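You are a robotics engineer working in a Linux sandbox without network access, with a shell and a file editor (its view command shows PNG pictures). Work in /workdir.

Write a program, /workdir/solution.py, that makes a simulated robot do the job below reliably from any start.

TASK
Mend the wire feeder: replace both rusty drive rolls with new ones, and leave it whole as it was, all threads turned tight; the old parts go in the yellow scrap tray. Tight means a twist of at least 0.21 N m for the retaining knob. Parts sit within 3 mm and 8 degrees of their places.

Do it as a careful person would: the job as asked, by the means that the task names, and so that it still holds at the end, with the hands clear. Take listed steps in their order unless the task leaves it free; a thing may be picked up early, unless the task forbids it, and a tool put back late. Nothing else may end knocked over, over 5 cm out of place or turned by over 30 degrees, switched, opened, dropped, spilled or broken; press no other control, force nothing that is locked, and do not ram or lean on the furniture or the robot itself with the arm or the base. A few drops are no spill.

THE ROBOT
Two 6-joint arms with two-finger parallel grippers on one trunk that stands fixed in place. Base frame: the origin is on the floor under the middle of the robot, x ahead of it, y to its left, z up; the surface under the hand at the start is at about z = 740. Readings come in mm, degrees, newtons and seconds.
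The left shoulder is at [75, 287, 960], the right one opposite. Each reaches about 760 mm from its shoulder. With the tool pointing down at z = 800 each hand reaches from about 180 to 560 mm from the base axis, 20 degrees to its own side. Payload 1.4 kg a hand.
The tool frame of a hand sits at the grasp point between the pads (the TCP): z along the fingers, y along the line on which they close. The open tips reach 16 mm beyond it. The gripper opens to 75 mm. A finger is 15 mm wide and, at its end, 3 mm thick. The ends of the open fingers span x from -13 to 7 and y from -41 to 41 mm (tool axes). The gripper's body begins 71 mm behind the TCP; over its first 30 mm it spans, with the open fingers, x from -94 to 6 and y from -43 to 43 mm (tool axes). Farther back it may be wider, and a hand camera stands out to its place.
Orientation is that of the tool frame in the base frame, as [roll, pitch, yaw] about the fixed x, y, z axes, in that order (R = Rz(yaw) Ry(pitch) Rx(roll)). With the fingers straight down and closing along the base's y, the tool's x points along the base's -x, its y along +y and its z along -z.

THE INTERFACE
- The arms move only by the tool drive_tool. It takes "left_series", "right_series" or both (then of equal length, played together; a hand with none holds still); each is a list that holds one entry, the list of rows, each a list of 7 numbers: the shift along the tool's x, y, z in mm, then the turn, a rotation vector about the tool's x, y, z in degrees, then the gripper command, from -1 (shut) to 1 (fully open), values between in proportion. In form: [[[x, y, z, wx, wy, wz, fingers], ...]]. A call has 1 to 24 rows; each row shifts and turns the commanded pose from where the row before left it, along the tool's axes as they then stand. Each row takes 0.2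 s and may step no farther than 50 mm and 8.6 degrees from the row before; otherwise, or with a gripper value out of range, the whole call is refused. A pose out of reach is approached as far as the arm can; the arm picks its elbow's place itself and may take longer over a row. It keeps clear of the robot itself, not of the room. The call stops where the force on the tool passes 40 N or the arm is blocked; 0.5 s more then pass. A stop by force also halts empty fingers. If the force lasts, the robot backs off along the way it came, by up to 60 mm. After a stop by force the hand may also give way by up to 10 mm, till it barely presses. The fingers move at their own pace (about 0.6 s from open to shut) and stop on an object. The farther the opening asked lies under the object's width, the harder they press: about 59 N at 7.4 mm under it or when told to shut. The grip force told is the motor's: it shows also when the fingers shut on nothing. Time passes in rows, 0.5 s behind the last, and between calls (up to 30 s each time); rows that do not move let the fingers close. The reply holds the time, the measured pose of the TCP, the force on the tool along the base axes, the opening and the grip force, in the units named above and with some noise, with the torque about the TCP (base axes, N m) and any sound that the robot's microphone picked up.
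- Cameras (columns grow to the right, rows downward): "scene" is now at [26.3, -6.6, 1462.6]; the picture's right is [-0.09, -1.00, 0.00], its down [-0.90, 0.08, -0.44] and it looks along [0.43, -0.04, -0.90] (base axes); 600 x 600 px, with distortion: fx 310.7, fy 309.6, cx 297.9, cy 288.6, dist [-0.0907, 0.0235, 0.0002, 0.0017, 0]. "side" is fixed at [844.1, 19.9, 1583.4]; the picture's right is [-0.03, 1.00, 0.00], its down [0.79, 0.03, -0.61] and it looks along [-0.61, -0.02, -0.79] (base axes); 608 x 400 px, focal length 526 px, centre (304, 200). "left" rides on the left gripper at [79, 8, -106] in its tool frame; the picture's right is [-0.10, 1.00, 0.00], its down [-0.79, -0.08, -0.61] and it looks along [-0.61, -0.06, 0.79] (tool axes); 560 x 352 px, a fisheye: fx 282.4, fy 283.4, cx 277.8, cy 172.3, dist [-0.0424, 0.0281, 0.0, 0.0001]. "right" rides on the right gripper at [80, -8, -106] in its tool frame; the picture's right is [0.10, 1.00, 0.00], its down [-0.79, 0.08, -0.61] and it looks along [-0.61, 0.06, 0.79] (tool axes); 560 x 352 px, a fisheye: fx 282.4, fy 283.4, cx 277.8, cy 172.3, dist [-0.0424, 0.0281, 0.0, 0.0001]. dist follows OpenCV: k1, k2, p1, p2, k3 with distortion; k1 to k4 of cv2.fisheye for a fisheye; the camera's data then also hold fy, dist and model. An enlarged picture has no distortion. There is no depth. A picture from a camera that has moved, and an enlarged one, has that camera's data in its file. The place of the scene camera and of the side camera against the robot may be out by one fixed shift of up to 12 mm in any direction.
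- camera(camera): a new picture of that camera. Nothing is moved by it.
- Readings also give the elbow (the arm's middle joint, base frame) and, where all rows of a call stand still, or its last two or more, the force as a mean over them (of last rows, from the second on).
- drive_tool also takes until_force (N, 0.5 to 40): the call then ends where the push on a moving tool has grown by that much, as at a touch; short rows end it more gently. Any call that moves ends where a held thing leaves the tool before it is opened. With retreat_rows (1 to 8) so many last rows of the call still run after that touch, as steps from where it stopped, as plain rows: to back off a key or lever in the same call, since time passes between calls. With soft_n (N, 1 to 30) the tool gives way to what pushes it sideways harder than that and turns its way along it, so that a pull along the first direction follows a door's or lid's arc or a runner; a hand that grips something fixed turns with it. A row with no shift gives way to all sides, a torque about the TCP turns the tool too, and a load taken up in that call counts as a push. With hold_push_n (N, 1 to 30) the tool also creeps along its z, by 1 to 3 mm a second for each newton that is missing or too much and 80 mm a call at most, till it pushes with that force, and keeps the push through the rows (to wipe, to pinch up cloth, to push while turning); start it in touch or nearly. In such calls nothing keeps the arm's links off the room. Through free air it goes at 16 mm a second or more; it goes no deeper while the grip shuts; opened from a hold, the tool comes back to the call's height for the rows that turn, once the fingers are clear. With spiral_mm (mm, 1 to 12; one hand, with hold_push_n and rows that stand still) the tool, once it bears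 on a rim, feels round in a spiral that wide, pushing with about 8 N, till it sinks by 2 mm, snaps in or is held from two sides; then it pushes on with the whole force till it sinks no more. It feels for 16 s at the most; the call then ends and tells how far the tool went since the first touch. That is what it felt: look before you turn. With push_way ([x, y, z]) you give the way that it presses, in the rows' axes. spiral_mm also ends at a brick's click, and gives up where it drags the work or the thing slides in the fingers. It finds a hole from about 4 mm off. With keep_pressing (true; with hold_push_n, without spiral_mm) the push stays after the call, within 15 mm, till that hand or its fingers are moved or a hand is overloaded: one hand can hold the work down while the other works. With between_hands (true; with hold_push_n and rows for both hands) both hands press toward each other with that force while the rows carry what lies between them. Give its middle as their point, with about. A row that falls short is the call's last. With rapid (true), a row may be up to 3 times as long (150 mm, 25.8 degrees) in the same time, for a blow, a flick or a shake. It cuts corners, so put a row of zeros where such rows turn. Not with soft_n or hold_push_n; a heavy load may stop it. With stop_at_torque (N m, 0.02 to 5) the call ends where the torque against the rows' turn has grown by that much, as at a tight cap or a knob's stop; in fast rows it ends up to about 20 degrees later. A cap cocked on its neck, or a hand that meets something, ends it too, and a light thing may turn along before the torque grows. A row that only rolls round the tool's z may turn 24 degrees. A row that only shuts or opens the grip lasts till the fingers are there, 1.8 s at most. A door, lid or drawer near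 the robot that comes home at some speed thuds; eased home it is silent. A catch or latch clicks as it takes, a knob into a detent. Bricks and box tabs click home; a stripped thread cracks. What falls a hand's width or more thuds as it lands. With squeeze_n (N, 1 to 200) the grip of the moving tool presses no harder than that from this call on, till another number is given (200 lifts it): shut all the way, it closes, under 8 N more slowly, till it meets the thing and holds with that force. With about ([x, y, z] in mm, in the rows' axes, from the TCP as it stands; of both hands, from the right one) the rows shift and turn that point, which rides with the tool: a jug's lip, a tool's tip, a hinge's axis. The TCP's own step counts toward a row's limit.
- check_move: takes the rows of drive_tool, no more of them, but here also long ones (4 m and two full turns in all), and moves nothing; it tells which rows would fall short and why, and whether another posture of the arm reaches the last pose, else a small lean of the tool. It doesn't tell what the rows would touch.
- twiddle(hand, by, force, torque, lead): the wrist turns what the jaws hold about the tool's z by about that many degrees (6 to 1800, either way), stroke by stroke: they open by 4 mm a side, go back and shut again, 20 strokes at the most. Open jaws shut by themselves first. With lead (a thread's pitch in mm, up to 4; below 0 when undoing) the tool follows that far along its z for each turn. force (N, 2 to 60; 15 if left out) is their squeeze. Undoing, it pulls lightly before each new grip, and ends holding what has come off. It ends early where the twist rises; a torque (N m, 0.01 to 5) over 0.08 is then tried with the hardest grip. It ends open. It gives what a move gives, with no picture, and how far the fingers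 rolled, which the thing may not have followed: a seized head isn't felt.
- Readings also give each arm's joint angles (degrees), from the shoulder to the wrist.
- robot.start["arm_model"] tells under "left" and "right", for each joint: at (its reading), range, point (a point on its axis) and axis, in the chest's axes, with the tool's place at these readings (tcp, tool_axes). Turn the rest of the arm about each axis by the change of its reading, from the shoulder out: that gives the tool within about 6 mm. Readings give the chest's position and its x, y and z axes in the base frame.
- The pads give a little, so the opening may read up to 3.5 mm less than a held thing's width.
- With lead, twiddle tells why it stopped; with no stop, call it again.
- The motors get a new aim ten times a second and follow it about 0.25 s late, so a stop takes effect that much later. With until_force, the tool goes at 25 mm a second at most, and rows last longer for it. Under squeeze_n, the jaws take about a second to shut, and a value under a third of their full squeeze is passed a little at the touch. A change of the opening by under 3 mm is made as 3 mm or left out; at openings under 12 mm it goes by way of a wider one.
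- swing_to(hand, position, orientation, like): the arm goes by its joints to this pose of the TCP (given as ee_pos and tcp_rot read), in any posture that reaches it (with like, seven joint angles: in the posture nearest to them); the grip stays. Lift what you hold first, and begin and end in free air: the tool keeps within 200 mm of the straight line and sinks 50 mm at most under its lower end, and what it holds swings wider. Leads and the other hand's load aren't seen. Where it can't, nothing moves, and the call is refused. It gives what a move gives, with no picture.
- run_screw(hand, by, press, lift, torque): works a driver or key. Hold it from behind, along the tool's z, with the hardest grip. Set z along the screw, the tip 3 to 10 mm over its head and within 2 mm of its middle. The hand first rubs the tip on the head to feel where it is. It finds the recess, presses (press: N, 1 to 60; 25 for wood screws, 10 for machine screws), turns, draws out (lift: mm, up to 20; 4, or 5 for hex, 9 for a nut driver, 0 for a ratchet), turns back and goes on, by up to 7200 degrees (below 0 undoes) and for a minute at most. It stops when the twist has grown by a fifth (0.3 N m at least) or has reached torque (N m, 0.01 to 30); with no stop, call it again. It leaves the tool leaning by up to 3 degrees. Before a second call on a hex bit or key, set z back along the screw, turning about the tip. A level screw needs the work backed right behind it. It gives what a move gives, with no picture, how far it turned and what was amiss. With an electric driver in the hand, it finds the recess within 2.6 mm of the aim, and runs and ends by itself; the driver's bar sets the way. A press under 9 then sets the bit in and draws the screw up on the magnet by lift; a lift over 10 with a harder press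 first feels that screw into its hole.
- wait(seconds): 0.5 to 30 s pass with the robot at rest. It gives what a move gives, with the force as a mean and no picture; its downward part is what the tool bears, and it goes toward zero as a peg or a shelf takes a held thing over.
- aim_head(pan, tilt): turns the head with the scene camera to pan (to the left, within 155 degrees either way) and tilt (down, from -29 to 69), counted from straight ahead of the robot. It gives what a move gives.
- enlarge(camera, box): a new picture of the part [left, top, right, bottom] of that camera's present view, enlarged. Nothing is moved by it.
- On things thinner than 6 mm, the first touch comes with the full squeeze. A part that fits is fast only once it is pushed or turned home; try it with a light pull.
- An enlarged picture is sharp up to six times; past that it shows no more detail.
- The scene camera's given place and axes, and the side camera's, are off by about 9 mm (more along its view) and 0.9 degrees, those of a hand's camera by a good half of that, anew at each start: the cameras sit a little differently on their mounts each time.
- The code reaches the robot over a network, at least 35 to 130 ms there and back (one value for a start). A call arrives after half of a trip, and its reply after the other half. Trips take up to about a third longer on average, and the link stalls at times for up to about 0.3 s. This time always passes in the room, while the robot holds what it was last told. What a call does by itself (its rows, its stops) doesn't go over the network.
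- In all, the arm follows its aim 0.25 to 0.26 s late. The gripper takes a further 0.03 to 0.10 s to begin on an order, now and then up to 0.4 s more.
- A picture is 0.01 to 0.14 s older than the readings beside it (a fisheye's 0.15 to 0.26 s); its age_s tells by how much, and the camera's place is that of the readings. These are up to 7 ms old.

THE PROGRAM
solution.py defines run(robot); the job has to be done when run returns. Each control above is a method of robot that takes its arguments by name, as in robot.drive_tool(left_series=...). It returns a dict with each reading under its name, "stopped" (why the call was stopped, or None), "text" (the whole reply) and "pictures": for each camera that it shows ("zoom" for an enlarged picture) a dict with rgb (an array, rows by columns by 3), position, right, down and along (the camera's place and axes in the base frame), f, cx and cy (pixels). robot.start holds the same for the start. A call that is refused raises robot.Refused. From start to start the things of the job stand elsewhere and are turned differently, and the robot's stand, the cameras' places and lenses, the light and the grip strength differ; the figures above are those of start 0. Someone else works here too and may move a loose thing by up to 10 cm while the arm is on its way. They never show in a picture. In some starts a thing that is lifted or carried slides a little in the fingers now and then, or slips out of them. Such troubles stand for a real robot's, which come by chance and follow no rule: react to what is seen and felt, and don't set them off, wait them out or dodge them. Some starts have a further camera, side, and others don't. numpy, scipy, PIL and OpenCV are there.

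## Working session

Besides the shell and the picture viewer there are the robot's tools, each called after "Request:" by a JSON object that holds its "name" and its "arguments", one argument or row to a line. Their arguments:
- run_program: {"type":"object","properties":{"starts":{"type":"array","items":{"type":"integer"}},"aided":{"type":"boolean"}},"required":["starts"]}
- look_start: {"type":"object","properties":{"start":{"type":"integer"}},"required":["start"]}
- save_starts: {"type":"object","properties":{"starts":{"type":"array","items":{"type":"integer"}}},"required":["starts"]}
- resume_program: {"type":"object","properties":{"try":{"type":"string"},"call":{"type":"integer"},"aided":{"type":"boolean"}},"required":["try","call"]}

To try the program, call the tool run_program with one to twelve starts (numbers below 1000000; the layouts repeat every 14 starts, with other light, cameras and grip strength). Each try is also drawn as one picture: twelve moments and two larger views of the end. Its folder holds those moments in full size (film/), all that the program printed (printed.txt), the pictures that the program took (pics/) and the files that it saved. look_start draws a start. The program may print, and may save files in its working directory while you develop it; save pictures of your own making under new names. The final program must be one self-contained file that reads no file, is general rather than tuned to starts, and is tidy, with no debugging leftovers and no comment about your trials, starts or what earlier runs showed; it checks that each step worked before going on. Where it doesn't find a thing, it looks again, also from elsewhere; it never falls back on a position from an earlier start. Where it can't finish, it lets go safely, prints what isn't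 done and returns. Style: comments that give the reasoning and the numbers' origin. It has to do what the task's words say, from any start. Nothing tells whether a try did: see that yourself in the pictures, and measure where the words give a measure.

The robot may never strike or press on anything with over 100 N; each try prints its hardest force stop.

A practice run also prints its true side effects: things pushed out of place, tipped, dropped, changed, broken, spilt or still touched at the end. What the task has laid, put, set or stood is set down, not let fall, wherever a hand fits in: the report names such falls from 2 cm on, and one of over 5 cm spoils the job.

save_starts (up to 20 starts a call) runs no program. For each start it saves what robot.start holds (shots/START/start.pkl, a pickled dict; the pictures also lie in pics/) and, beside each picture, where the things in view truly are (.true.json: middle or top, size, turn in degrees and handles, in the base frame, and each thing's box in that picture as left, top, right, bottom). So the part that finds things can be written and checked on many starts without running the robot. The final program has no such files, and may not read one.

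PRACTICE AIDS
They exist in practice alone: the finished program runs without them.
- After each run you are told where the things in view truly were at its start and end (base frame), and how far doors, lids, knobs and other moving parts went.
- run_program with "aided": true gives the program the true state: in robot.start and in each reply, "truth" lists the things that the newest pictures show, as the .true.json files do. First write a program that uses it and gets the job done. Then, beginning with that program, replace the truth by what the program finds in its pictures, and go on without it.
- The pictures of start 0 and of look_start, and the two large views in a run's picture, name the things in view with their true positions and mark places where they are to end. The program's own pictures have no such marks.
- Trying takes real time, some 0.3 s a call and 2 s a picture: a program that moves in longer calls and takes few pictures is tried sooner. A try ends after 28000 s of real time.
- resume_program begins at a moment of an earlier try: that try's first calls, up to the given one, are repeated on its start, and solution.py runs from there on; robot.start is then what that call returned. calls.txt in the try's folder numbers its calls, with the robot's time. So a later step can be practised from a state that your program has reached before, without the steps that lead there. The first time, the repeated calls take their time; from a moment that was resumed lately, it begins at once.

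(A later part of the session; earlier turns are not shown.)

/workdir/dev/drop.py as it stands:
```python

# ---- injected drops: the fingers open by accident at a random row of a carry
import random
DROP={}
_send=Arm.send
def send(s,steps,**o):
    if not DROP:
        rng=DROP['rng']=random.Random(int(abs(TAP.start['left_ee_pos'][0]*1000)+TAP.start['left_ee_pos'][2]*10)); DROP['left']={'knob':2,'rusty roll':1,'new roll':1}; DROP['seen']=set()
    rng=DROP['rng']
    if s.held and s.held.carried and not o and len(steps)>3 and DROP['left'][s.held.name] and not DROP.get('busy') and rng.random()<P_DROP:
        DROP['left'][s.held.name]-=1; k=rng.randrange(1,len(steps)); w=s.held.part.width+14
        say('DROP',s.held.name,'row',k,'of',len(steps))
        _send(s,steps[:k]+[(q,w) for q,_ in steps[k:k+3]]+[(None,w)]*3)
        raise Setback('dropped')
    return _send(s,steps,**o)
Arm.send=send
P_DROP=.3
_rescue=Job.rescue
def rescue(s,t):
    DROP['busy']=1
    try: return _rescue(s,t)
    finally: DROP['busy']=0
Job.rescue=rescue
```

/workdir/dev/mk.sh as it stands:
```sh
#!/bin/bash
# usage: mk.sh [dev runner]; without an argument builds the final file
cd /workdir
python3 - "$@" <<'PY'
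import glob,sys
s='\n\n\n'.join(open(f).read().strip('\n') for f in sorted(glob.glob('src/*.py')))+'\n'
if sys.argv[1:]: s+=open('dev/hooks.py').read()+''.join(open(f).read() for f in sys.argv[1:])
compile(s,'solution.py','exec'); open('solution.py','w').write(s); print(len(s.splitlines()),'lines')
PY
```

Request:
{"name": "run_program", "arguments": {
  "starts": [112,113,114,115,116,117],
  "aided": true
}}

```text
start 112: the program ran to its end; ended at 625 s after 380 calls; force stops 0; side effects: none; picture: runs/030_start112/film.png
truly, at the start (base frame, mm): drive roll middle [317.0, 221.0, 746.0], turned 124.0 degrees; drive roll middle [286.0, -4.0, 746.0], turned -72.0 degrees; retaining knob middle [395.0, 34.0, 835.0], turned -90.0 degrees; retaining knob middle [395.0, -34.0, 835.0], turned -90.0 degrees; rusty drive roll middle [395.0, 34.0, 817.0], turned -90.0 degrees; rusty drive roll middle [395.0, -34.0, 817.0], turned -90.0 degrees; feeder scrap top [374.0, -261.0, 744.0], turned -51.0 degrees; yellow scrap tray middle [374.0, -261.0, 755.0], turned -51.0 degrees; wire feeder leaflet middle [640.0, 100.0, 873.0], turned -90.0 degrees
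truly, at the end (base frame, mm): drive roll middle [395.0, 34.0, 817.0], turned 90.0 degrees; drive roll middle [395.0, -34.0, 817.0], turned -150.0 degrees; retaining knob middle [395.0, 34.0, 835.0], turned -117.0 degrees; retaining knob middle [395.0, -34.0, 835.0], turned -92.0 degrees; rusty drive roll middle [396.0, -285.0, 750.0], turned -81.0 degrees; rusty drive roll middle [358.0, -239.0, 750.0], turned -141.0 degrees; feeder scrap top [374.0, -261.0, 744.0], turned -51.0 degrees; yellow scrap tray middle [374.0, -261.0, 755.0], turned -51.0 degrees
Both rolls are replaced and both knobs are tight.

start 113: the program ran to its end; ended at 622 s after 379 calls; force stops 0; side effects: none; picture: runs/030_start113/film.png
truly, at the start (base frame, mm): drive roll middle [338.0, 324.0, 746.0], turned 126.0 degrees; drive roll middle [504.0, 192.0, 746.0], turned -140.0 degrees; retaining knob middle [445.0, 34.0, 835.0], turned -90.0 degrees; retaining knob middle [445.0, -34.0, 835.0], turned -90.0 degrees; rusty drive roll middle [445.0, 34.0, 817.0], turned -90.0 degrees; rusty drive roll middle [445.0, -34.0, 817.0], turned -90.0 degrees; feeder scrap top [510.0, -286.0, 744.0], turned -85.0 degrees; yellow scrap tray middle [510.0, -286.0, 755.0], turned -85.0 degrees
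truly, at the end (base frame, mm): drive roll middle [445.0, 34.0, 817.0], turned 90.0 degrees; drive roll middle [445.0, -34.0, 817.0], turned 152.0 degrees; retaining knob middle [445.0, 34.0, 835.0], turned -95.0 degrees; retaining knob middle [445.0, -34.0, 835.0], turned -92.0 degrees; rusty drive roll middle [516.0, -313.0, 750.0], turned -177.0 degrees; rusty drive roll middle [513.0, -257.0, 750.0], turned -117.0 degrees; feeder scrap top [510.0, -286.0, 744.0], turned -85.0 degrees; yellow scrap tray middle [510.0, -286.0, 755.0], turned -85.0 degrees
Both rolls are replaced and both knobs are tight.

start 114: the program ran to its end; ended at 716 s after 453 calls; force stops 0; side effects: none; picture: runs/030_start114/film.png
truly, at the start (base frame, mm): drive roll middle [524.0, 145.0, 746.0], turned -157.0 degrees; drive roll middle [393.0, 276.0, 746.0], turned 56.0 degrees; retaining knob middle [495.0, 34.0, 835.0], turned -90.0 degrees; retaining knob middle [495.0, -34.0, 835.0], turned -90.0 degrees; rusty drive roll middle [495.0, 34.0, 817.0], turned -90.0 degrees; rusty drive roll middle [495.0, -34.0, 817.0], turned -90.0 degrees; feeder scrap top [446.0, -227.0, 744.0], turned -101.0 degrees; yellow scrap tray middle [446.0, -227.0, 755.0], turned -101.0 degrees
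truly, at the end (base frame, mm): drive roll middle [495.0, -34.0, 817.0], turned -87.0 degrees; drive roll middle [495.0, 34.0, 817.0], turned 31.0 degrees; retaining knob middle [495.0, 34.0, 835.0], turned -107.0 degrees; retaining knob middle [495.0, -34.0, 835.0], turned -95.0 degrees; rusty drive roll middle [457.0, -197.0, 750.0], turned -72.0 degrees; rusty drive roll middle [442.0, -256.0, 750.0], turned -132.0 degrees; feeder scrap top [446.0, -227.0, 744.0], turned -101.0 degrees; yellow scrap tray middle [446.0, -227.0, 755.0], turned -101.0 degrees
Both rolls are replaced and both knobs are tight.

start 115: the program ran to its end; ended at 612 s after 384 calls; force stops 0; side effects: none; picture: runs/030_start115/film.png
truly, at the start (base frame, mm): drive roll middle [454.0, 254.0, 746.0], turned -27.0 degrees; drive roll middle [343.0, 14.0, 746.0], turned 109.0 degrees; retaining knob middle [445.0, 84.0, 835.0], turned -90.0 degrees; retaining knob middle [445.0, 16.0, 835.0], turned -90.0 degrees; rusty drive roll middle [445.0, 84.0, 817.0], turned -90.0 degrees; rusty drive roll middle [445.0, 16.0, 817.0], turned -90.0 degrees; feeder scrap top [364.0, -262.0, 744.0], turned -72.0 degrees; yellow scrap tray middle [364.0, -262.0, 755.0], turned -72.0 degrees; wire feeder leaflet middle [675.0, 99.0, 873.0], turned -84.0 degrees
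truly, at the end (base frame, mm): drive roll middle [445.0, 84.0, 817.0], turned -30.0 degrees; drive roll middle [445.0, 16.0, 817.0], turned -30.0 degrees; retaining knob middle [445.0, 84.0, 835.0], turned -106.0 degrees; retaining knob middle [445.0, 16.0, 835.0], turned -93.0 degrees; rusty drive roll middle [382.0, -289.0, 750.0], turned -162.0 degrees; rusty drive roll middle [362.0, -234.0, 750.0], turned -102.0 degrees; feeder scrap top [364.0, -262.0, 744.0], turned -72.0 degrees; yellow scrap tray middle [364.0, -262.0, 755.0], turned -72.0 degrees
Both rolls are replaced and both knobs are tight.

start 116: the program ran to its end; ended at 608 s after 373 calls; force stops 0; side effects: none; picture: runs/030_start116/film.png
truly, at the start (base frame, mm): drive roll middle [525.0, 265.0, 746.0], turned 154.0 degrees; drive roll middle [550.0, 382.0, 746.0], turned -79.0 degrees; retaining knob middle [495.0, 134.0, 835.0], turned -90.0 degrees; retaining knob middle [495.0, 66.0, 835.0], turned -90.0 degrees; rusty drive roll middle [495.0, 134.0, 817.0], turned -90.0 degrees; rusty drive roll middle [495.0, 66.0, 817.0], turned -90.0 degrees; feeder scrap top [476.0, -163.0, 744.0], turned -102.0 degrees; yellow scrap tray middle [476.0, -163.0, 755.0], turned -102.0 degrees
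truly, at the end (base frame, mm): drive roll middle [495.0, 66.0, 817.0], turned 93.0 degrees; drive roll middle [495.0, 134.0, 817.0], turned -90.0 degrees; retaining knob middle [495.0, 134.0, 835.0], turned -107.0 degrees; retaining knob middle [495.0, 66.0, 835.0], turned -93.0 degrees; rusty drive roll middle [468.0, -127.0, 750.0], turned -132.0 degrees; rusty drive roll middle [473.0, -189.0, 750.0], turned -132.0 degrees; feeder scrap top [477.0, -163.0, 744.0], turned -102.0 degrees
Both rolls are replaced and both knobs are tight.

start 117: the program ran to its end; ended at 613 s after 368 calls; force stops 0; side effects: none; picture: runs/030_start117/film.png
truly, at the start (base frame, mm): drive roll middle [500.0, 369.0, 746.0], turned -92.0 degrees; drive roll middle [313.0, 266.0, 746.0], turned 85.0 degrees; retaining knob middle [395.0, 84.0, 835.0], turned -90.0 degrees; retaining knob middle [395.0, 16.0, 835.0], turned -90.0 degrees; rusty drive roll middle [395.0, 84.0, 817.0], turned -90.0 degrees; rusty drive roll middle [395.0, 16.0, 817.0], turned -90.0 degrees; feeder scrap top [329.0, -214.0, 744.0], turned -119.0 degrees; yellow scrap tray middle [329.0, -214.0, 755.0], turned -119.0 degrees; wire feeder leaflet middle [619.0, -22.0, 873.0], turned -102.0 degrees
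truly, at the end (base frame, mm): drive roll middle [395.0, 84.0, 817.0], turned -150.0 degrees; drive roll middle [395.0, 16.0, 817.0], turned 30.0 degrees; retaining knob middle [395.0, 84.0, 835.0], turned -94.0 degrees; retaining knob middle [395.0, 16.0, 835.0], turned -93.0 degrees; rusty drive roll middle [346.0, -190.0, 750.0], turned -147.0 degrees; rusty drive roll middle [318.0, -241.0, 750.0], turned -147.0 degrees; feeder scrap top [330.0, -217.0, 744.0], turned -119.0 degrees; yellow scrap tray middle [330.0, -217.0, 755.0], turned -119.0 degrees
Both rolls are replaced and both knobs are tight.
```

```bash
cd /workdir && for d in runs/030_start*; do echo $d; grep "find_tray" $d/log.txt | cut -c1-200; done; grep -A24 "scrapping the left" runs/030_start117/log.txt | cut -c1-250;  grep -A22 "scrapping the right" runs/030_start117/log.txt | cut -c1-250; grep -h TRUTH runs/030_start117/log.txt | grep -o "tray [^;]*"
```

```text
runs/030_start112
[7 10s]  find_tray [ -18. -264.    0.] h-51.0 l0.0 against None
[118 240s]  find_tray [ -24. -268.    0.] h-51.0 l0.0 against [ -18. -264.    0.] h-51.0 l0.0
[134 264s]  find_tray [ -24. -266.    0.] h-51.0 l0.0 against [ -18. -264.    0.] h-51.0 l0.0
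[378 623s]  find_tray [ -18. -264.    0.] h-51.0 l0.0 against [ -18. -264.    0.] h-51.0 l0.0
runs/030_start113
[7 9s]  find_tray [  70. -288.    0.] h-87.0 l0.0 against None
[119 251s]  find_tray [  68. -296.    0.] h-87.0 l0.0 against [  70. -288.    0.] h-87.0 l0.0
[135 276s]  find_tray [  68. -286.    0.] h-84.0 l0.0 against [  70. -288.    0.] h-87.0 l0.0
[377 620s]  find_tray [  70. -286.    0.] h-87.0 l0.0 against [  70. -288.    0.] h-87.0 l0.0
runs/030_start114
[7 11s]  find_tray [ -48. -228.    0.] h78.0 l0.0 against None
[171 301s]  find_tray [ -54. -226.    0.] h78.0 l0.0 against [ -48. -228.    0.] h78.0 l0.0
[188 327s]  find_tray [ -50. -232.    0.] h81.0 l0.0 against [ -48. -228.    0.] h78.0 l0.0
[451 714s]  find_tray [ -48. -228.    0.] h78.0 l0.0 against [ -48. -228.    0.] h78.0 l0.0
runs/030_start115
[7 11s]  find_tray [ -78. -314.    0.] h-72.0 l0.0 against None
[124 242s]  find_tray [ -86. -320.    0.] h-72.0 l0.0 against [ -78. -314.    0.] h-72.0 l0.0
[142 269s]  find_tray [ -90. -314.    0.] h-72.0 l0.0 against [ -78. -314.    0.] h-72.0 l0.0
[382 610s]  find_tray [ -78. -314.    0.] h-72.0 l0.0 against [ -78. -314.    0.] h-72.0 l0.0
runs/030_start116
[7 10s]  find_tray [ -18. -264.    0.] h78.0 l0.0 against None
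[122 241s]  find_tray [ -18. -270.    0.] h78.0 l0.0 against [ -18. -264.    0.] h78.0 l0.0
[141 280s]  find_tray [ -26. -268.    0.] h78.0 l0.0 against [ -18. -264.    0.] h78.0 l0.0
[371 606s]  find_tray [ -18. -264.    0.] h78.0 l0.0 against [ -18. -264.    0.] h78.0 l0.0
runs/030_start117
[7 9s]  find_tray [ -64. -266.    0.] h63.0 l0.0 against None
[117 239s]  find_tray [ -70. -264.    0.] h60.0 l0.0 against [ -64. -266.    0.] h63.0 l0.0
[133 265s]  find_tray [ -70. -272.    0.] h63.0 l0.0 against [ -64. -266.    0.] h63.0 l0.0
[366 611s]  find_tray [ -64. -268.    0.] h60.0 l0.0 against [ -64. -266.    0.] h63.0 l0.0
===== [107] scrapping the left rusty roll
[107 222s]  __init__ rusty roll right m4 sweep90 from [-1.1 29.9 89. ] yaw75 t15 to [ -54.5 -240.6   22. ] yaw18 t15
[107 222s]  __init__ rusty roll right m4 sweep90 from [-1.1 29.9 89. ] yaw75 t15 to [ -54.5 -240.6   22. ] yaw18 t15
[108 226s] r travel [ -0.5  29.9 129.3] yaw75 t15 miss[-1. -0. -5. -0.  0.  0.] w51.3
[109 226s] r fix True [ 1.4 -3.1 -1.5 -0.3  1.  -0.2] f95
[110 226s] r find roll near [ 0. 34. 77.] -> [-0.  33.8 77.4] h59.8 l0.3 s79
[111 228s] r move miss[-0.3  0.9 -1.3] [ -0.8  28.8 110.7] yaw75 t15 lag[-1.8  1.2 -2.5 -0.  -0.2 -0. ] F[-0.3 -0.5  0.2] Tz-0.01 w51.3
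[111 228s] r settle True [-0.3  0.9 -1.3  0.2 -0.1  0.1]
[112 230s] r move miss[-0.5  0.2 -0.9] [-0.7 29.4 90.3] yaw75 t15 lag[-2.5 -1.1 -8.1 -0.6  0.8  0.2] F[-0.4  0.2  0.4] Tz-0.01 w51.3
[112 230s] r settle True [-0.5  0.2 -0.9 -0.1  0.2  0.1]
[113 231s] r grip [-0.9 29.3 88.3] yaw75 t15 lag[-2.3 -1.  -6.1 -0.6  0.8  0.3] F[-1.1 -1.3  1.9] Tz0.01 w38.9 held [-0.2 33.7 75.4] h59.7 l0.2
[114 234s] r move miss[0.9 2.5 5. ] [ -2.   27.1 119.3] yaw75 t14 lag[ 1.7  4.  12.2  1.3 -1.   0.1] F[ 0.8 -0.3 -1.7] Tz0.01 w38.9 held [ -1.5  31.3 106.3] h59.8 l1.3
[115 239s] r travel [ -56.2 -242.8   71. ] yaw18 t15 miss[ 2.  2.  2.  0. -0.  0.] w38.9
[116 239s] r measure True load [-2.1  0.  12. ] carried [ -51.3 -241.3   59.9] h3.3 l0.7 s85
[117 239s]  find_tray [ -70. -264.    0.] h60.0 l0.0 against [ -64. -266.    0.] h63.0 l0.0
[118 242s] r move miss[2.9 0.2 1.3] [ -58.2 -241.    27.8] yaw18 t14 lag[-1.3 -0.1 -3.   0.2  0.1 -0.3] F[ 0.2  0.  -0.6] Tz-0.03 w38.9 held [ -53.4 -239.5   16.6] h3.1 l0.8
[119 244s] r move miss[ 2.6  1.1 -1.1] [ -57.9 -241.9   17.1] yaw18 t14 lag[-1.  -1.  -5.3 -0.2  0.1 -0.3] F[-0.2  0.8  5.1] Tz0.01 w38.9 held [ -53.1 -240.4    6. ] h3.1 l0.7
[121 246s] r grip [ -58.  -241.1   17.4] yaw18 t14 lag[ 0.1 -0.8 -0.4 -0.2 -0.1 -0.1] F[-0.6  1.4 -0.6] Tz0.0 w50.8 held [ -53.3 -239.6    6.3] h3.2 l0.7
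[122 248s] r move miss[1.2 0.3 0.3] [ -59.1 -242.2   51.8] yaw18 t14 lag[ 4.7  0.9  4.7  0.1 -0.9 -0.2] F[-0.6  0.4 -1.1] Tz0.06 w50.9
TRUTH drive roll [500.0, 369.0, 746.0] y-92.0 t0; drive roll [313.0, 266.0, 746.0] y85.0 t0; retaining knob [361.0, 123.0, 810.0] y180.0 t0; retaining knob [363.0, -22.0, 810.0] y-180.0 t0; rusty drive roll [345.0, -190.0, 750.0] y-147.0 t0; rusty dr
===== [122] scrapping the right rusty roll
[122 248s]  __init__ rusty roll right m4 sweep90 from [ -2.4 -36.4  88.8] yaw45 t10 to [ -80.9 -292.    21.8] yaw-12 t10
[122 248s]  __init__ rusty roll right m4 sweep90 from [ -2.4 -36.4  88.8] yaw45 t10 to [ -80.9 -292.    21.8] yaw-12 t10
[123 252s] r travel [ -2.6 -37.8 123.6] yaw45 t10 miss[ 0.  1.  0.  0. -0. -0.] w50.9
[124 252s] r fix True [ 0.4  1.   0.7  0.4 -0.2  0. ] f91
===== [122] scrapping the right rusty roll
[122 248s]  __init__ rusty roll right m4 sweep90 from [ -2.4 -36.4  88.8] yaw45 t10 to [ -80.9 -292.    21.8] yaw-12 t10
[122 248s]  __init__ rusty roll right m4 sweep90 from [ -2.4 -36.4  88.8] yaw45 t10 to [ -80.9 -292.    21.8] yaw-12 t10
[123 252s] r travel [ -2.6 -37.8 123.6] yaw45 t10 miss[ 0.  1.  0.  0. -0. -0.] w50.9
[124 252s] r fix True [ 0.4  1.   0.7  0.4 -0.2  0. ] f91
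[125 252s] r find roll near [  0. -34.  77.] -> [  0.1 -34.   76.9] h0.2 l0.1 s79
[126 254s] r move miss[-0.9  1.3 -1.2] [ -1.4 -37.7 109.9] yaw45 t10 lag[-2.6 -0.2 -7.6 -0.6  0.7  0.2] F[ 0.1 -0.2  0.9] Tz0.02 w50.9
[127 255s] r settle True [-0.5  0.1 -1.  -0.3  0.2 -0. ]
[128 256s] r move miss[-0.2  1.  -0.2] [ -2.  -37.3  88.9] yaw45 t10 lag[-2.3 -0.6 -6.7 -0.5  0.4  0.1] F[ 0.1 -0.4 -0.3] Tz-0.01 w50.9
[128 256s] r settle True [-0.2  1.  -0.2  0.1 -0.1  0.1]
[129 257s] r grip [ -2.7 -36.8  88.8] yaw45 t10 lag[-1.6 -1.1 -6.6 -0.6  0.4  0.1] F[0.7 0.2 1.8] Tz-0.01 w39.0 held [ -0.6 -33.4  76.8] h0.2 l0.2
[130 260s] r move miss[1.9 2.7 6.1] [ -4.1 -39.1 117.6] yaw45 t9 lag[ 3.3  3.9 12.7  1.1 -1.3  0.1] F[-0.2 -0.6 -1.5] Tz-0.02 w39.0 held [ -2.1 -35.8 105.6] h0.2 l0.7
[131 265s] r travel [ -83.8 -293.5   70.9] yaw-12 t10 miss[ 2.  1.  1.  0. -0.  0.] w39.0
[132 265s] r measure True load [-2.2 -0.  13.1] carried [ -79.5 -294.5   58.4] h-57.4 l0.5 s85
[133 265s]  find_tray [ -70. -272.    0.] h63.0 l0.0 against [ -64. -266.    0.] h63.0 l0.0
[134 268s] r move miss[3.2 0.5 1.8] [ -85.1 -292.4   28.7] yaw-11 t9 lag[-1.   0.4 -1.8  0.2  0.1  0.1] F[ 0.1 -0.6 -0.6] Tz-0.01 w39.0 held [ -81.  -293.2   16.1] h-56.8 l0.7
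[135 270s] r move miss[ 2.9  0.7 -1.3] [ -84.8 -292.6   18.8] yaw-12 t9 lag[-1.1 -0.2 -5.  -0.1  0.3 -0.3] F[-0.1 -0.7  4.4] Tz-0.01 w39.0 held [ -80.6 -293.4    6.2] h-56.9 l0.4
[136 271s] r move miss[ 2.7  0.7 -6.9] [ -84.6 -292.6   18.4] yaw-12 t9 lag[ 1.   0.4 -9.8 -0.  -0.  -0.2] F[-2.1 -0.2 12.5] Tz-0.03 w39.0 held [ -80.4 -293.4    5.8] h-56.9 l0.5
[138 273s] r grip [ -84.5 -292.7   19.1] yaw-12 t9 lag[-0.1  0.1 -0.7 -0.  -0.   0. ] F[-0.4  0.3 -0.1] Tz-0.02 w51.0 held [ -80.3 -293.5    6.5] h-56.9 l0.5
[139 275s] r move miss[ 0.3 -0.1  0. ] [ -84.9 -292.4   53.3] yaw-11 t9 lag[ 3.8  0.7  4.   0.2 -1.  -0.1] F[ 0.4  0.5 -0.8] Tz-0.01 w51.0
TRUTH drive roll [500.0, 369.0, 746.0] y-92.0 t0; drive roll [313.0, 266.0, 746.0] y85.0 t0; retaining knob [361.0, 123.0, 810.0] y180.0 t0; retaining knob [363.0, -22.0, 810.0] y-180.0 t0; rusty drive roll [346.0, -190.0, 750.0] y-147.0 t0; rusty dr
===== [139] fitting the left new roll
[139 275s]  __init__ new roll left m4 sweep90 from [ 98.9 316.5  17.8] yaw12 t10 to [-2.4 36.4 88.8] yaw-45 t10
tray [329.0, -214.0, 755.0] y-119.0 t0
tray [329.0, -214.0, 755.0] y-119.0 t0
tray [329.0, -214.0, 755.0] y-119.0 t0
tray [330.0, -217.0, 755.0] y-119.0 t0
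tray [330.0, -217.0, 755.0] y-119.0 t0
tray [330.0, -217.0, 755.0] y-119.0 t0
tray [330.0, -217.0, 755.0] y-119.0 t0
tray [330.0, -217.0, 755.0] y-119.0 t0
tray [330.0, -217.0, 755.0] y-119.0 t0
tray [330.0, -217.0, 755.0] y-119.0 t0
tray [330.0, -217.0, 755.0] y-119.0 t0
```

```bash
cd /workdir && cp -r src /tmp/src_v4 && dev/mk.sh dev/hooks2.py dev/drop.py dev/main.py
```

```text
1997 lines
```

Request:
{"name": "run_program", "arguments": {
  "starts": [118,119,120,121,122,123,124,125],
  "aided": true
}}

```text
start 118: the program ran to its end; ended at 1067 s after 663 calls; force stops 0; side effects: none; picture: runs/031_start118/film.png
truly, at the start (base frame, mm): drive roll middle [323.0, 57.0, 746.0], turned 125.0 degrees; drive roll middle [548.0, 437.0, 746.0], turned 79.0 degrees; retaining knob middle [445.0, 134.0, 835.0], turned -90.0 degrees; retaining knob middle [445.0, 66.0, 835.0], turned -90.0 degrees; rusty drive roll middle [445.0, 134.0, 817.0], turned -90.0 degrees; rusty drive roll middle [445.0, 66.0, 817.0], turned -90.0 degrees; feeder scrap top [397.0, -158.0, 744.0], turned -103.0 degrees; yellow scrap tray middle [397.0, -158.0, 755.0], turned -103.0 degrees; wire feeder leaflet middle [695.0, 190.0, 873.0], turned -89.0 degrees
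truly, at the end (base frame, mm): drive roll middle [445.0, 66.0, 817.0], turned 90.0 degrees; drive roll middle [445.0, 134.0, 817.0], turned 30.0 degrees; retaining knob middle [445.0, 134.0, 835.0], turned -93.0 degrees; retaining knob middle [324.0, 142.0, 754.0], turned -166.0 degrees; rusty drive roll middle [388.0, -122.0, 750.0], turned -132.0 degrees; rusty drive roll middle [393.0, -188.0, 750.0], turned -132.0 degrees; feeder scrap top [397.0, -158.0, 744.0], turned -103.0 degrees; yellow scrap tray middle [397.0, -158.0, 755.0], turned -103.0 degrees; wire feeder leaflet middle [695.0, 190.0, 873.0], turned -89.0 degrees
Setback in taking the left knob off: dropped.
Setback in taking the right knob off: dropped.
Setback in scrapping the left rusty roll: dropped.
   [403] SOUND thud
Setback in fitting the left new roll: dropped.
Setback in fitting the right new roll: the new roll is not where it was.
   [490] STOP stopped in row 9 (left hand): the held thing left the tool; the commanded pose is now the measured one
Setback in fitting the right new roll: the left hand did not get through (stopped in row 9 (left hand): the held thing left the tool; the commanded pose is now the measured one).
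Not done: picking up a fallen knob; fitting the right knob.

start 119: the program ran to its end; ended at 2101 s after 846 calls; force stops 0; side effects: none; picture: runs/031_start119/film.png
truly, at the start (base frame, mm): drive roll middle [239.0, 115.0, 746.0], turned 164.0 degrees; drive roll middle [244.0, 234.0, 746.0], turned 37.0 degrees; retaining knob middle [345.0, -16.0, 835.0], turned -90.0 degrees; retaining knob middle [345.0, -84.0, 835.0], turned -90.0 degrees; rusty drive roll middle [345.0, -16.0, 817.0], turned -90.0 degrees; rusty drive roll middle [345.0, -84.0, 817.0], turned -90.0 degrees; feeder scrap top [292.0, -318.0, 744.0], turned -62.0 degrees; yellow scrap tray middle [292.0, -318.0, 755.0], turned -62.0 degrees; wire feeder leaflet middle [593.0, 13.0, 873.0], turned -77.0 degrees
truly, at the end (base frame, mm): drive roll middle [345.0, -84.0, 817.0], turned -90.0 degrees; drive roll middle [345.0, -16.0, 817.0], turned 89.0 degrees; retaining knob middle [345.0, -16.0, 835.0], turned -92.0 degrees; retaining knob middle [143.0, -209.0, 754.0], turned -97.0 degrees; rusty drive roll middle [312.0, -343.0, 750.0], turned -154.0 degrees; rusty drive roll middle [284.0, -290.0, 750.0], turned -153.0 degrees; feeder scrap top [295.0, -314.0, 744.0], turned -63.0 degrees; yellow scrap tray middle [295.0, -314.0, 755.0], turned -63.0 degrees
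Setback in taking the left knob off: dropped.
Setback in taking the right knob off: dropped.
Setback in picking up a fallen knob: no hand can get at the knob.
Setback in picking up a fallen knob: no hand can get at the knob.
Setback in picking up a fallen knob: the knob is not in the right hand.
Setback in picking up a fallen knob: the knob is not where it was.
Setback in picking up a fallen knob: no hand can get at the knob.
Setback in scrapping the left rusty roll: dropped.
Setback in fitting the left new roll: dropped.
Not done: picking up a fallen knob; fitting the right knob.

start 120: the program ran to its end; ended at 4070 s after 1454 calls; force stops 0; side effects: none; picture: runs/031_start120/film.png
truly, at the start (base frame, mm): drive roll middle [414.0, 156.0, 746.0], turned -131.0 degrees; drive roll middle [228.0, 92.0, 746.0], turned -58.0 degrees; retaining knob middle [345.0, 34.0, 835.0], turned -90.0 degrees; retaining knob middle [345.0, -34.0, 835.0], turned -90.0 degrees; rusty drive roll middle [345.0, 34.0, 817.0], turned -90.0 degrees; rusty drive roll middle [345.0, -34.0, 817.0], turned -90.0 degrees; feeder scrap top [327.0, -331.0, 744.0], turned -86.0 degrees; yellow scrap tray middle [327.0, -331.0, 755.0], turned -86.0 degrees; wire feeder leaflet middle [612.0, 74.0, 873.0], turned -83.0 degrees
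truly, at the end (base frame, mm): drive roll middle [345.0, 34.0, 817.0], turned -150.0 degrees; drive roll middle [345.0, -34.0, 817.0], turned -90.0 degrees; retaining knob middle [258.0, 202.0, 754.0], turned 75.0 degrees; retaining knob middle [225.0, -84.0, 754.0], turned -171.0 degrees; rusty drive roll middle [333.0, -365.0, 750.0], turned -174.0 degrees; rusty drive roll middle [325.0, -305.0, 750.0], turned 66.0 degrees; feeder scrap top [327.0, -336.0, 744.0], turned -83.0 degrees; wire feeder leaflet middle [612.0, 74.0, 873.0], turned -83.0 degrees; yellow scrap tray middle [327.0, -336.0, 755.0], turned -83.0 degrees
Setback in taking the right knob off: dropped.
   [201] STOP stopped in row 20 (right hand): the held thing left the tool; the commanded pose is now the measured one
   [201] SOUND thud
Setback in picking up a fallen knob: the right hand did not get through (stopped in row 20 (right hand): the held thing left the tool; the commanded pose is now the measured one).
Setback in picking up a fallen knob: the knob is not in the left hand.
Setback in picking up a fallen knob: the left hand did not get through (a row was out of reach).
Setback in picking up a fallen knob: the left hand did not get through (a row was out of reach).
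   [637] STOP stopped in row 10 (right hand): the held thing left the tool; the commanded pose is now the measured one
Setback in scrapping the right rusty roll: the right hand did not get through (stopped in row 10 (right hand): the held thing left the tool; the commanded pose is now the measured one).
Setback in fitting the left new roll: no hand can bring the new roll to its place.
   [956] SOUND thud
Setback in fitting the left new roll: dropped.
Setback in fitting the left new roll: no hand can bring the new roll to its place.
Setback in fitting the left knob: dropped.
Not done: picking up a fallen knob; picking up a fallen knob; fitting the left knob; fitting the right knob.

start 121: the program ran to its end; ended at 1084 s after 518 calls; force stops 0; side effects: feeder worn0 was dropped, not set down; picture: runs/031_start121/film.png
truly, at the start (base frame, mm): drive roll middle [387.0, 270.0, 746.0], turned 171.0 degrees; drive roll middle [251.0, 384.0, 746.0], turned 38.0 degrees; retaining knob middle [345.0, 134.0, 835.0], turned -90.0 degrees; retaining knob middle [345.0, 66.0, 835.0], turned -90.0 degrees; rusty drive roll middle [345.0, 134.0, 817.0], turned -90.0 degrees; rusty drive roll middle [345.0, 66.0, 817.0], turned -90.0 degrees; feeder scrap top [246.0, -158.0, 744.0], turned -83.0 degrees; yellow scrap tray middle [246.0, -158.0, 755.0], turned -83.0 degrees; wire feeder leaflet middle [582.0, 7.0, 873.0], turned -105.0 degrees
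truly, at the end (base frame, mm): drive roll middle [387.0, 270.0, 746.0], turned 171.0 degrees; drive roll middle [219.0, 268.0, 746.0], turned -28.0 degrees; retaining knob middle [212.0, -474.0, 754.0], turned -87.0 degrees; retaining knob middle [345.0, 66.0, 835.0], turned -90.0 degrees; rusty drive roll middle [201.0, 57.0, 746.0], turned -74.0 degrees; rusty drive roll middle [345.0, 66.0, 817.0], turned -90.0 degrees; feeder scrap top [246.0, -158.0, 744.0], turned -83.0 degrees
ed pose is now the measured one
   [191] SOUND thud
Setback in taking stock: the right hand did not get through (stopped in row 9 (right hand): the held thing left the tool; the commanded pose is now the measured one).
Setback in taking the right knob off: the knob is not in the right hand.
Setback in picking up a fallen knob: there is no place to lay the knob.
Setback in taking the right knob off: the right hand did not get through (a row was out of reach).
Setback in scrapping the left rusty roll: the right hand did not get through (a row was out of reach).
Setback in scrapping the left rusty roll: the right hand did not get through (a row was out of reach).
   [296] STOP stopped in row 12 (right hand): the held thing left the tool; the commanded pose is now the measured one
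   [296] SOUND thud
Setback in scrapping the left rusty roll: the right hand did not get through (stopped in row 12 (right hand): the held thing left the tool; the commanded pose is now the measured one).
Setback in picking up a fallen knob: no hand can get at the knob.
Setback in picking up a fallen knob: no hand can get at the knob.
Setback in scrapping the left rusty roll: dropped.
Setback in scrapping a loose rusty roll: no hand can bring the rusty roll to its place.
Setback in scrapping a loose rusty roll: no hand can bring the rusty roll to its place.
Setback in scrapping a loose rusty roll: no hand can bring the rusty roll to its place.
Setback in scrapping a loose rusty roll: no hand can bring the rusty roll to its place.
Setback in scrapping a loose rusty roll: no hand can bring the rusty roll to its place.
Setback in fitting the left new roll: the new roll is not where it was.
Setback in fitting the left new roll: dropped.
Setback in fitting the left new roll: the new roll is not seen in the hand.
Setback in fitting the left new roll: the new roll is not seen in the hand.
Setback in fitting the left new roll: the new roll is not seen in the hand.
   [503] STOP stopped in row 24 (left hand): the held thing left the tool; the commanded pose is now the measured one
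   [503] SOUND thud
Setback in emptying the hands: the left hand did not get through (stopped in row 24 (left hand): the held thing left the tool; the commanded pose is now the measured one).
Not done: picking up a fallen knob; taking the right knob off; scrapping a loose rusty roll; scrapping the right rusty roll; fitting the left new roll; fitting the right new roll; fitting the left knob; fitting the right knob.

start 122: the program ran to its end; ended at 2197 s after 1321 calls; force stops 0; side effects: none; picture: runs/031_start122/film.png
truly, at the start (base frame, mm): drive roll middle [450.0, 338.0, 746.0], turned -140.0 degrees; drive roll middle [279.0, 345.0, 746.0], turned -131.0 degrees; retaining knob middle [395.0, 134.0, 835.0], turned -90.0 degrees; retaining knob middle [395.0, 66.0, 835.0], turned -90.0 degrees; rusty drive roll middle [395.0, 134.0, 817.0], turned -90.0 degrees; rusty drive roll middle [395.0, 66.0, 817.0], turned -90.0 degrees; feeder scrap top [338.0, -197.0, 744.0], turned -78.0 degrees; yellow scrap tray middle [338.0, -197.0, 755.0], turned -78.0 degrees; wire feeder leaflet middle [691.0, 195.0, 873.0], turned -94.0 degrees
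truly, at the end (base frame, mm): drive roll middle [395.0, 134.0, 817.0], turned -150.0 degrees; drive roll middle [274.0, 99.0, 746.0], turned 17.0 degrees; retaining knob middle [277.0, -20.0, 752.0], turned 120.0 degrees; retaining knob middle [395.0, 134.0, 835.0], turned 43.0 degrees; rusty drive roll middle [349.0, -232.0, 750.0], turned -111.0 degrees; rusty drive roll middle [395.0, 66.0, 817.0], turned -93.0 degrees; feeder scrap top [340.0, -205.0, 744.0], turned -80.0 degrees; yellow scrap tray middle [340.0, -205.0, 755.0], turned -80.0 degrees
Setback in taking the left knob off: dropped.
Setback in taking the right knob off: dropped.
Setback in scrapping the left rusty roll: dropped.
Setback in picking up a fallen rusty roll: the rusty roll is not in the left hand.
   [623] STOP stopped in row 4 (left hand): the held thing left the tool; the commanded pose is now the measured one
Setback in picking up a fallen rusty roll: the left hand did not get through (stopped in row 4 (left hand): the held thing left the tool; the commanded pose is now the measured one).
   [668] STOP stopped in row 8 (right hand): the held thing left the tool; the commanded pose is now the measured one
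Setback in scrapping the right rusty roll: the right hand did not get through (stopped in row 8 (right hand): the held thing left the tool; the commanded pose is now the measured one).
Setback in fitting the left new roll: dropped.
Setback in fitting the right new roll: the roll does not go on.
Setback in fitting the right new roll: the roll does not go on.
Setback in fitting the right new roll: the roll does not go on.
Setback in fitting the right new roll: the roll does not go on.
Setback in fitting the right new roll: the roll does not go on.
Not done: picking up a fallen rusty roll; fitting the right new roll; fitting the right knob.

start 123: the program ran to its end; ended at 758 s after 480 calls; force stops 0; side effects: none; picture: runs/031_start123/film.png
truly, at the start (base frame, mm): drive roll middle [427.0, 115.0, 746.0], turned -130.0 degrees; drive roll middle [337.0, 167.0, 746.0], turned 124.0 degrees; retaining knob middle [445.0, -66.0, 835.0], turned -90.0 degrees; retaining knob middle [445.0, -134.0, 835.0], turned -90.0 degrees; rusty drive roll middle [445.0, -66.0, 817.0], turned -90.0 degrees; rusty drive roll middle [445.0, -134.0, 817.0], turned -90.0 degrees; feeder scrap top [426.0, -428.0, 744.0], turned -106.0 degrees; yellow scrap tray middle [426.0, -428.0, 755.0], turned -106.0 degrees
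truly, at the end (base frame, mm): drive roll middle [445.0, -134.0, 817.0], turned -150.0 degrees; drive roll middle [445.0, -66.0, 817.0], turned 90.0 degrees; retaining knob middle [445.0, -66.0, 835.0], turned 42.0 degrees; retaining knob middle [445.0, -134.0, 835.0], turned -89.0 degrees; rusty drive roll middle [435.0, -401.0, 750.0], turned 42.0 degrees; rusty drive roll middle [418.0, -457.0, 750.0], turned -138.0 degrees; feeder scrap top [426.0, -428.0, 744.0], turned -106.0 degrees; yellow scrap tray middle [426.0, -428.0, 755.0], turned -106.0 degrees
Setback in taking the right knob off: dropped.
Setback in scrapping the left rusty roll: dropped.
Setback in fitting the left new roll: dropped.
Setback in fitting the left knob: dropped.
   [278] STOP stopped in row 9 (right hand): the held thing left the tool; the commanded pose is now the measured one
Setback in taking the left knob off: the right hand did not get through (stopped in row 9 (right hand): the held thing left the tool; the commanded pose is now the measured one).
Both rolls are replaced and both knobs are tight.

start 124: the program ran to its end; ended at 667 s after 426 calls; force stops 0; side effects: none; picture: runs/031_start124/film.png
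truly, at the start (base frame, mm): drive roll middle [363.0, 211.0, 746.0], turned 42.0 degrees; drive roll middle [492.0, 155.0, 746.0], turned -58.0 degrees; retaining knob middle [445.0, 34.0, 835.0], turned -90.0 degrees; retaining knob middle [445.0, -34.0, 835.0], turned -90.0 degrees; rusty drive roll middle [445.0, 34.0, 817.0], turned -90.0 degrees; rusty drive roll middle [445.0, -34.0, 817.0], turned -90.0 degrees; feeder scrap top [424.0, -306.0, 744.0], turned -65.0 degrees; yellow scrap tray middle [424.0, -306.0, 755.0], turned -65.0 degrees
truly, at the end (base frame, mm): drive roll middle [445.0, 34.0, 817.0], turned 30.0 degrees; drive roll middle [445.0, -34.0, 817.0], turned -150.0 degrees; retaining knob middle [445.0, 34.0, 835.0], turned -64.0 degrees; retaining knob middle [445.0, -34.0, 842.0], turned -88.0 degrees; rusty drive roll middle [441.0, -333.0, 750.0], turned -96.0 degrees; rusty drive roll middle [414.0, -279.0, 750.0], turned -96.0 degrees; feeder scrap top [424.0, -306.0, 744.0], turned -65.0 degrees; yellow scrap tray middle [424.0, -306.0, 755.0], turned -65.0 degrees
Setback in taking the left knob off: dropped.
Setback in scrapping the left rusty roll: dropped.
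Setback in fitting the left new roll: dropped.
Setback in fitting the right knob: dropped.
   [362] STOP stopped in row 9 (right hand): the held thing left the tool; the commanded pose is now the measured one
Setback in taking the right knob off: the right hand did not get through (stopped in row 9 (right hand): the held thing left the tool; the commanded pose is now the measured one).
   [378] STOP stopped in row 9 (right hand): the held thing left the tool; the commanded pose is now the measured one
Setback in taking the right knob off: the right hand did not get through (stopped in row 9 (right hand): the held thing left the tool; the commanded pose is now the measured one).
   [394] STOP stopped in row 7 (right hand): the held thing left the tool; the commanded pose is now the measured one
Setback in taking the right knob off: the right hand did not get through (stopped in row 7 (right hand): the held thing left the tool; the commanded pose is now the measured one).
   [411] STOP stopped in row 7 (right hand): the held thing left the tool; the commanded pose is now the measured one
Setback in taking the right knob off: the right hand did not get through (stopped in row 7 (right hand): the held thing left the tool; the commanded pose is now the measured one).
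Not done: taking the right knob off; fitting the right knob.

start 125: the program ran to its end; ended at 1172 s after 678 calls; force stops 0; side effects: none; picture: runs/031_start125/film.png
truly, at the start (base frame, mm): drive roll middle [474.0, 139.0, 746.0], turned -17.0 degrees; drive roll middle [320.0, 47.0, 746.0], turned -105.0 degrees; retaining knob middle [445.0, -66.0, 835.0], turned -90.0 degrees; retaining knob middle [445.0, -134.0, 835.0], turned -90.0 degrees; rusty drive roll middle [445.0, -66.0, 817.0], turned -90.0 degrees; rusty drive roll middle [445.0, -134.0, 817.0], turned -90.0 degrees; feeder scrap top [434.0, -425.0, 744.0], turned -58.0 degrees; yellow scrap tray middle [434.0, -425.0, 755.0], turned -58.0 degrees
truly, at the end (base frame, mm): drive roll middle [445.0, -66.0, 817.0], turned -30.0 degrees; drive roll middle [445.0, -134.0, 817.0], turned -149.0 degrees; retaining knob middle [445.0, -66.0, 835.0], turned -111.0 degrees; retaining knob middle [445.0, -134.0, 835.0], turned -4.0 degrees; rusty drive roll middle [455.0, -448.0, 750.0], turned -87.0 degrees; rusty drive roll middle [420.0, -399.0, 750.0], turned -147.0 degrees; feeder scrap top [434.0, -425.0, 744.0], turned -58.0 degrees; yellow scrap tray middle [434.0, -425.0, 755.0], turned -58.0 degrees
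Setback in scrapping the left rusty roll: dropped.
Setback in fitting the right new roll: dropped.
Setback in fitting the right knob: dropped.
Setback in fitting the right knob: dropped.
Setback in picking up a fallen knob: no hand can get at the knob.
Both rolls are replaced and both knobs are tight.
```

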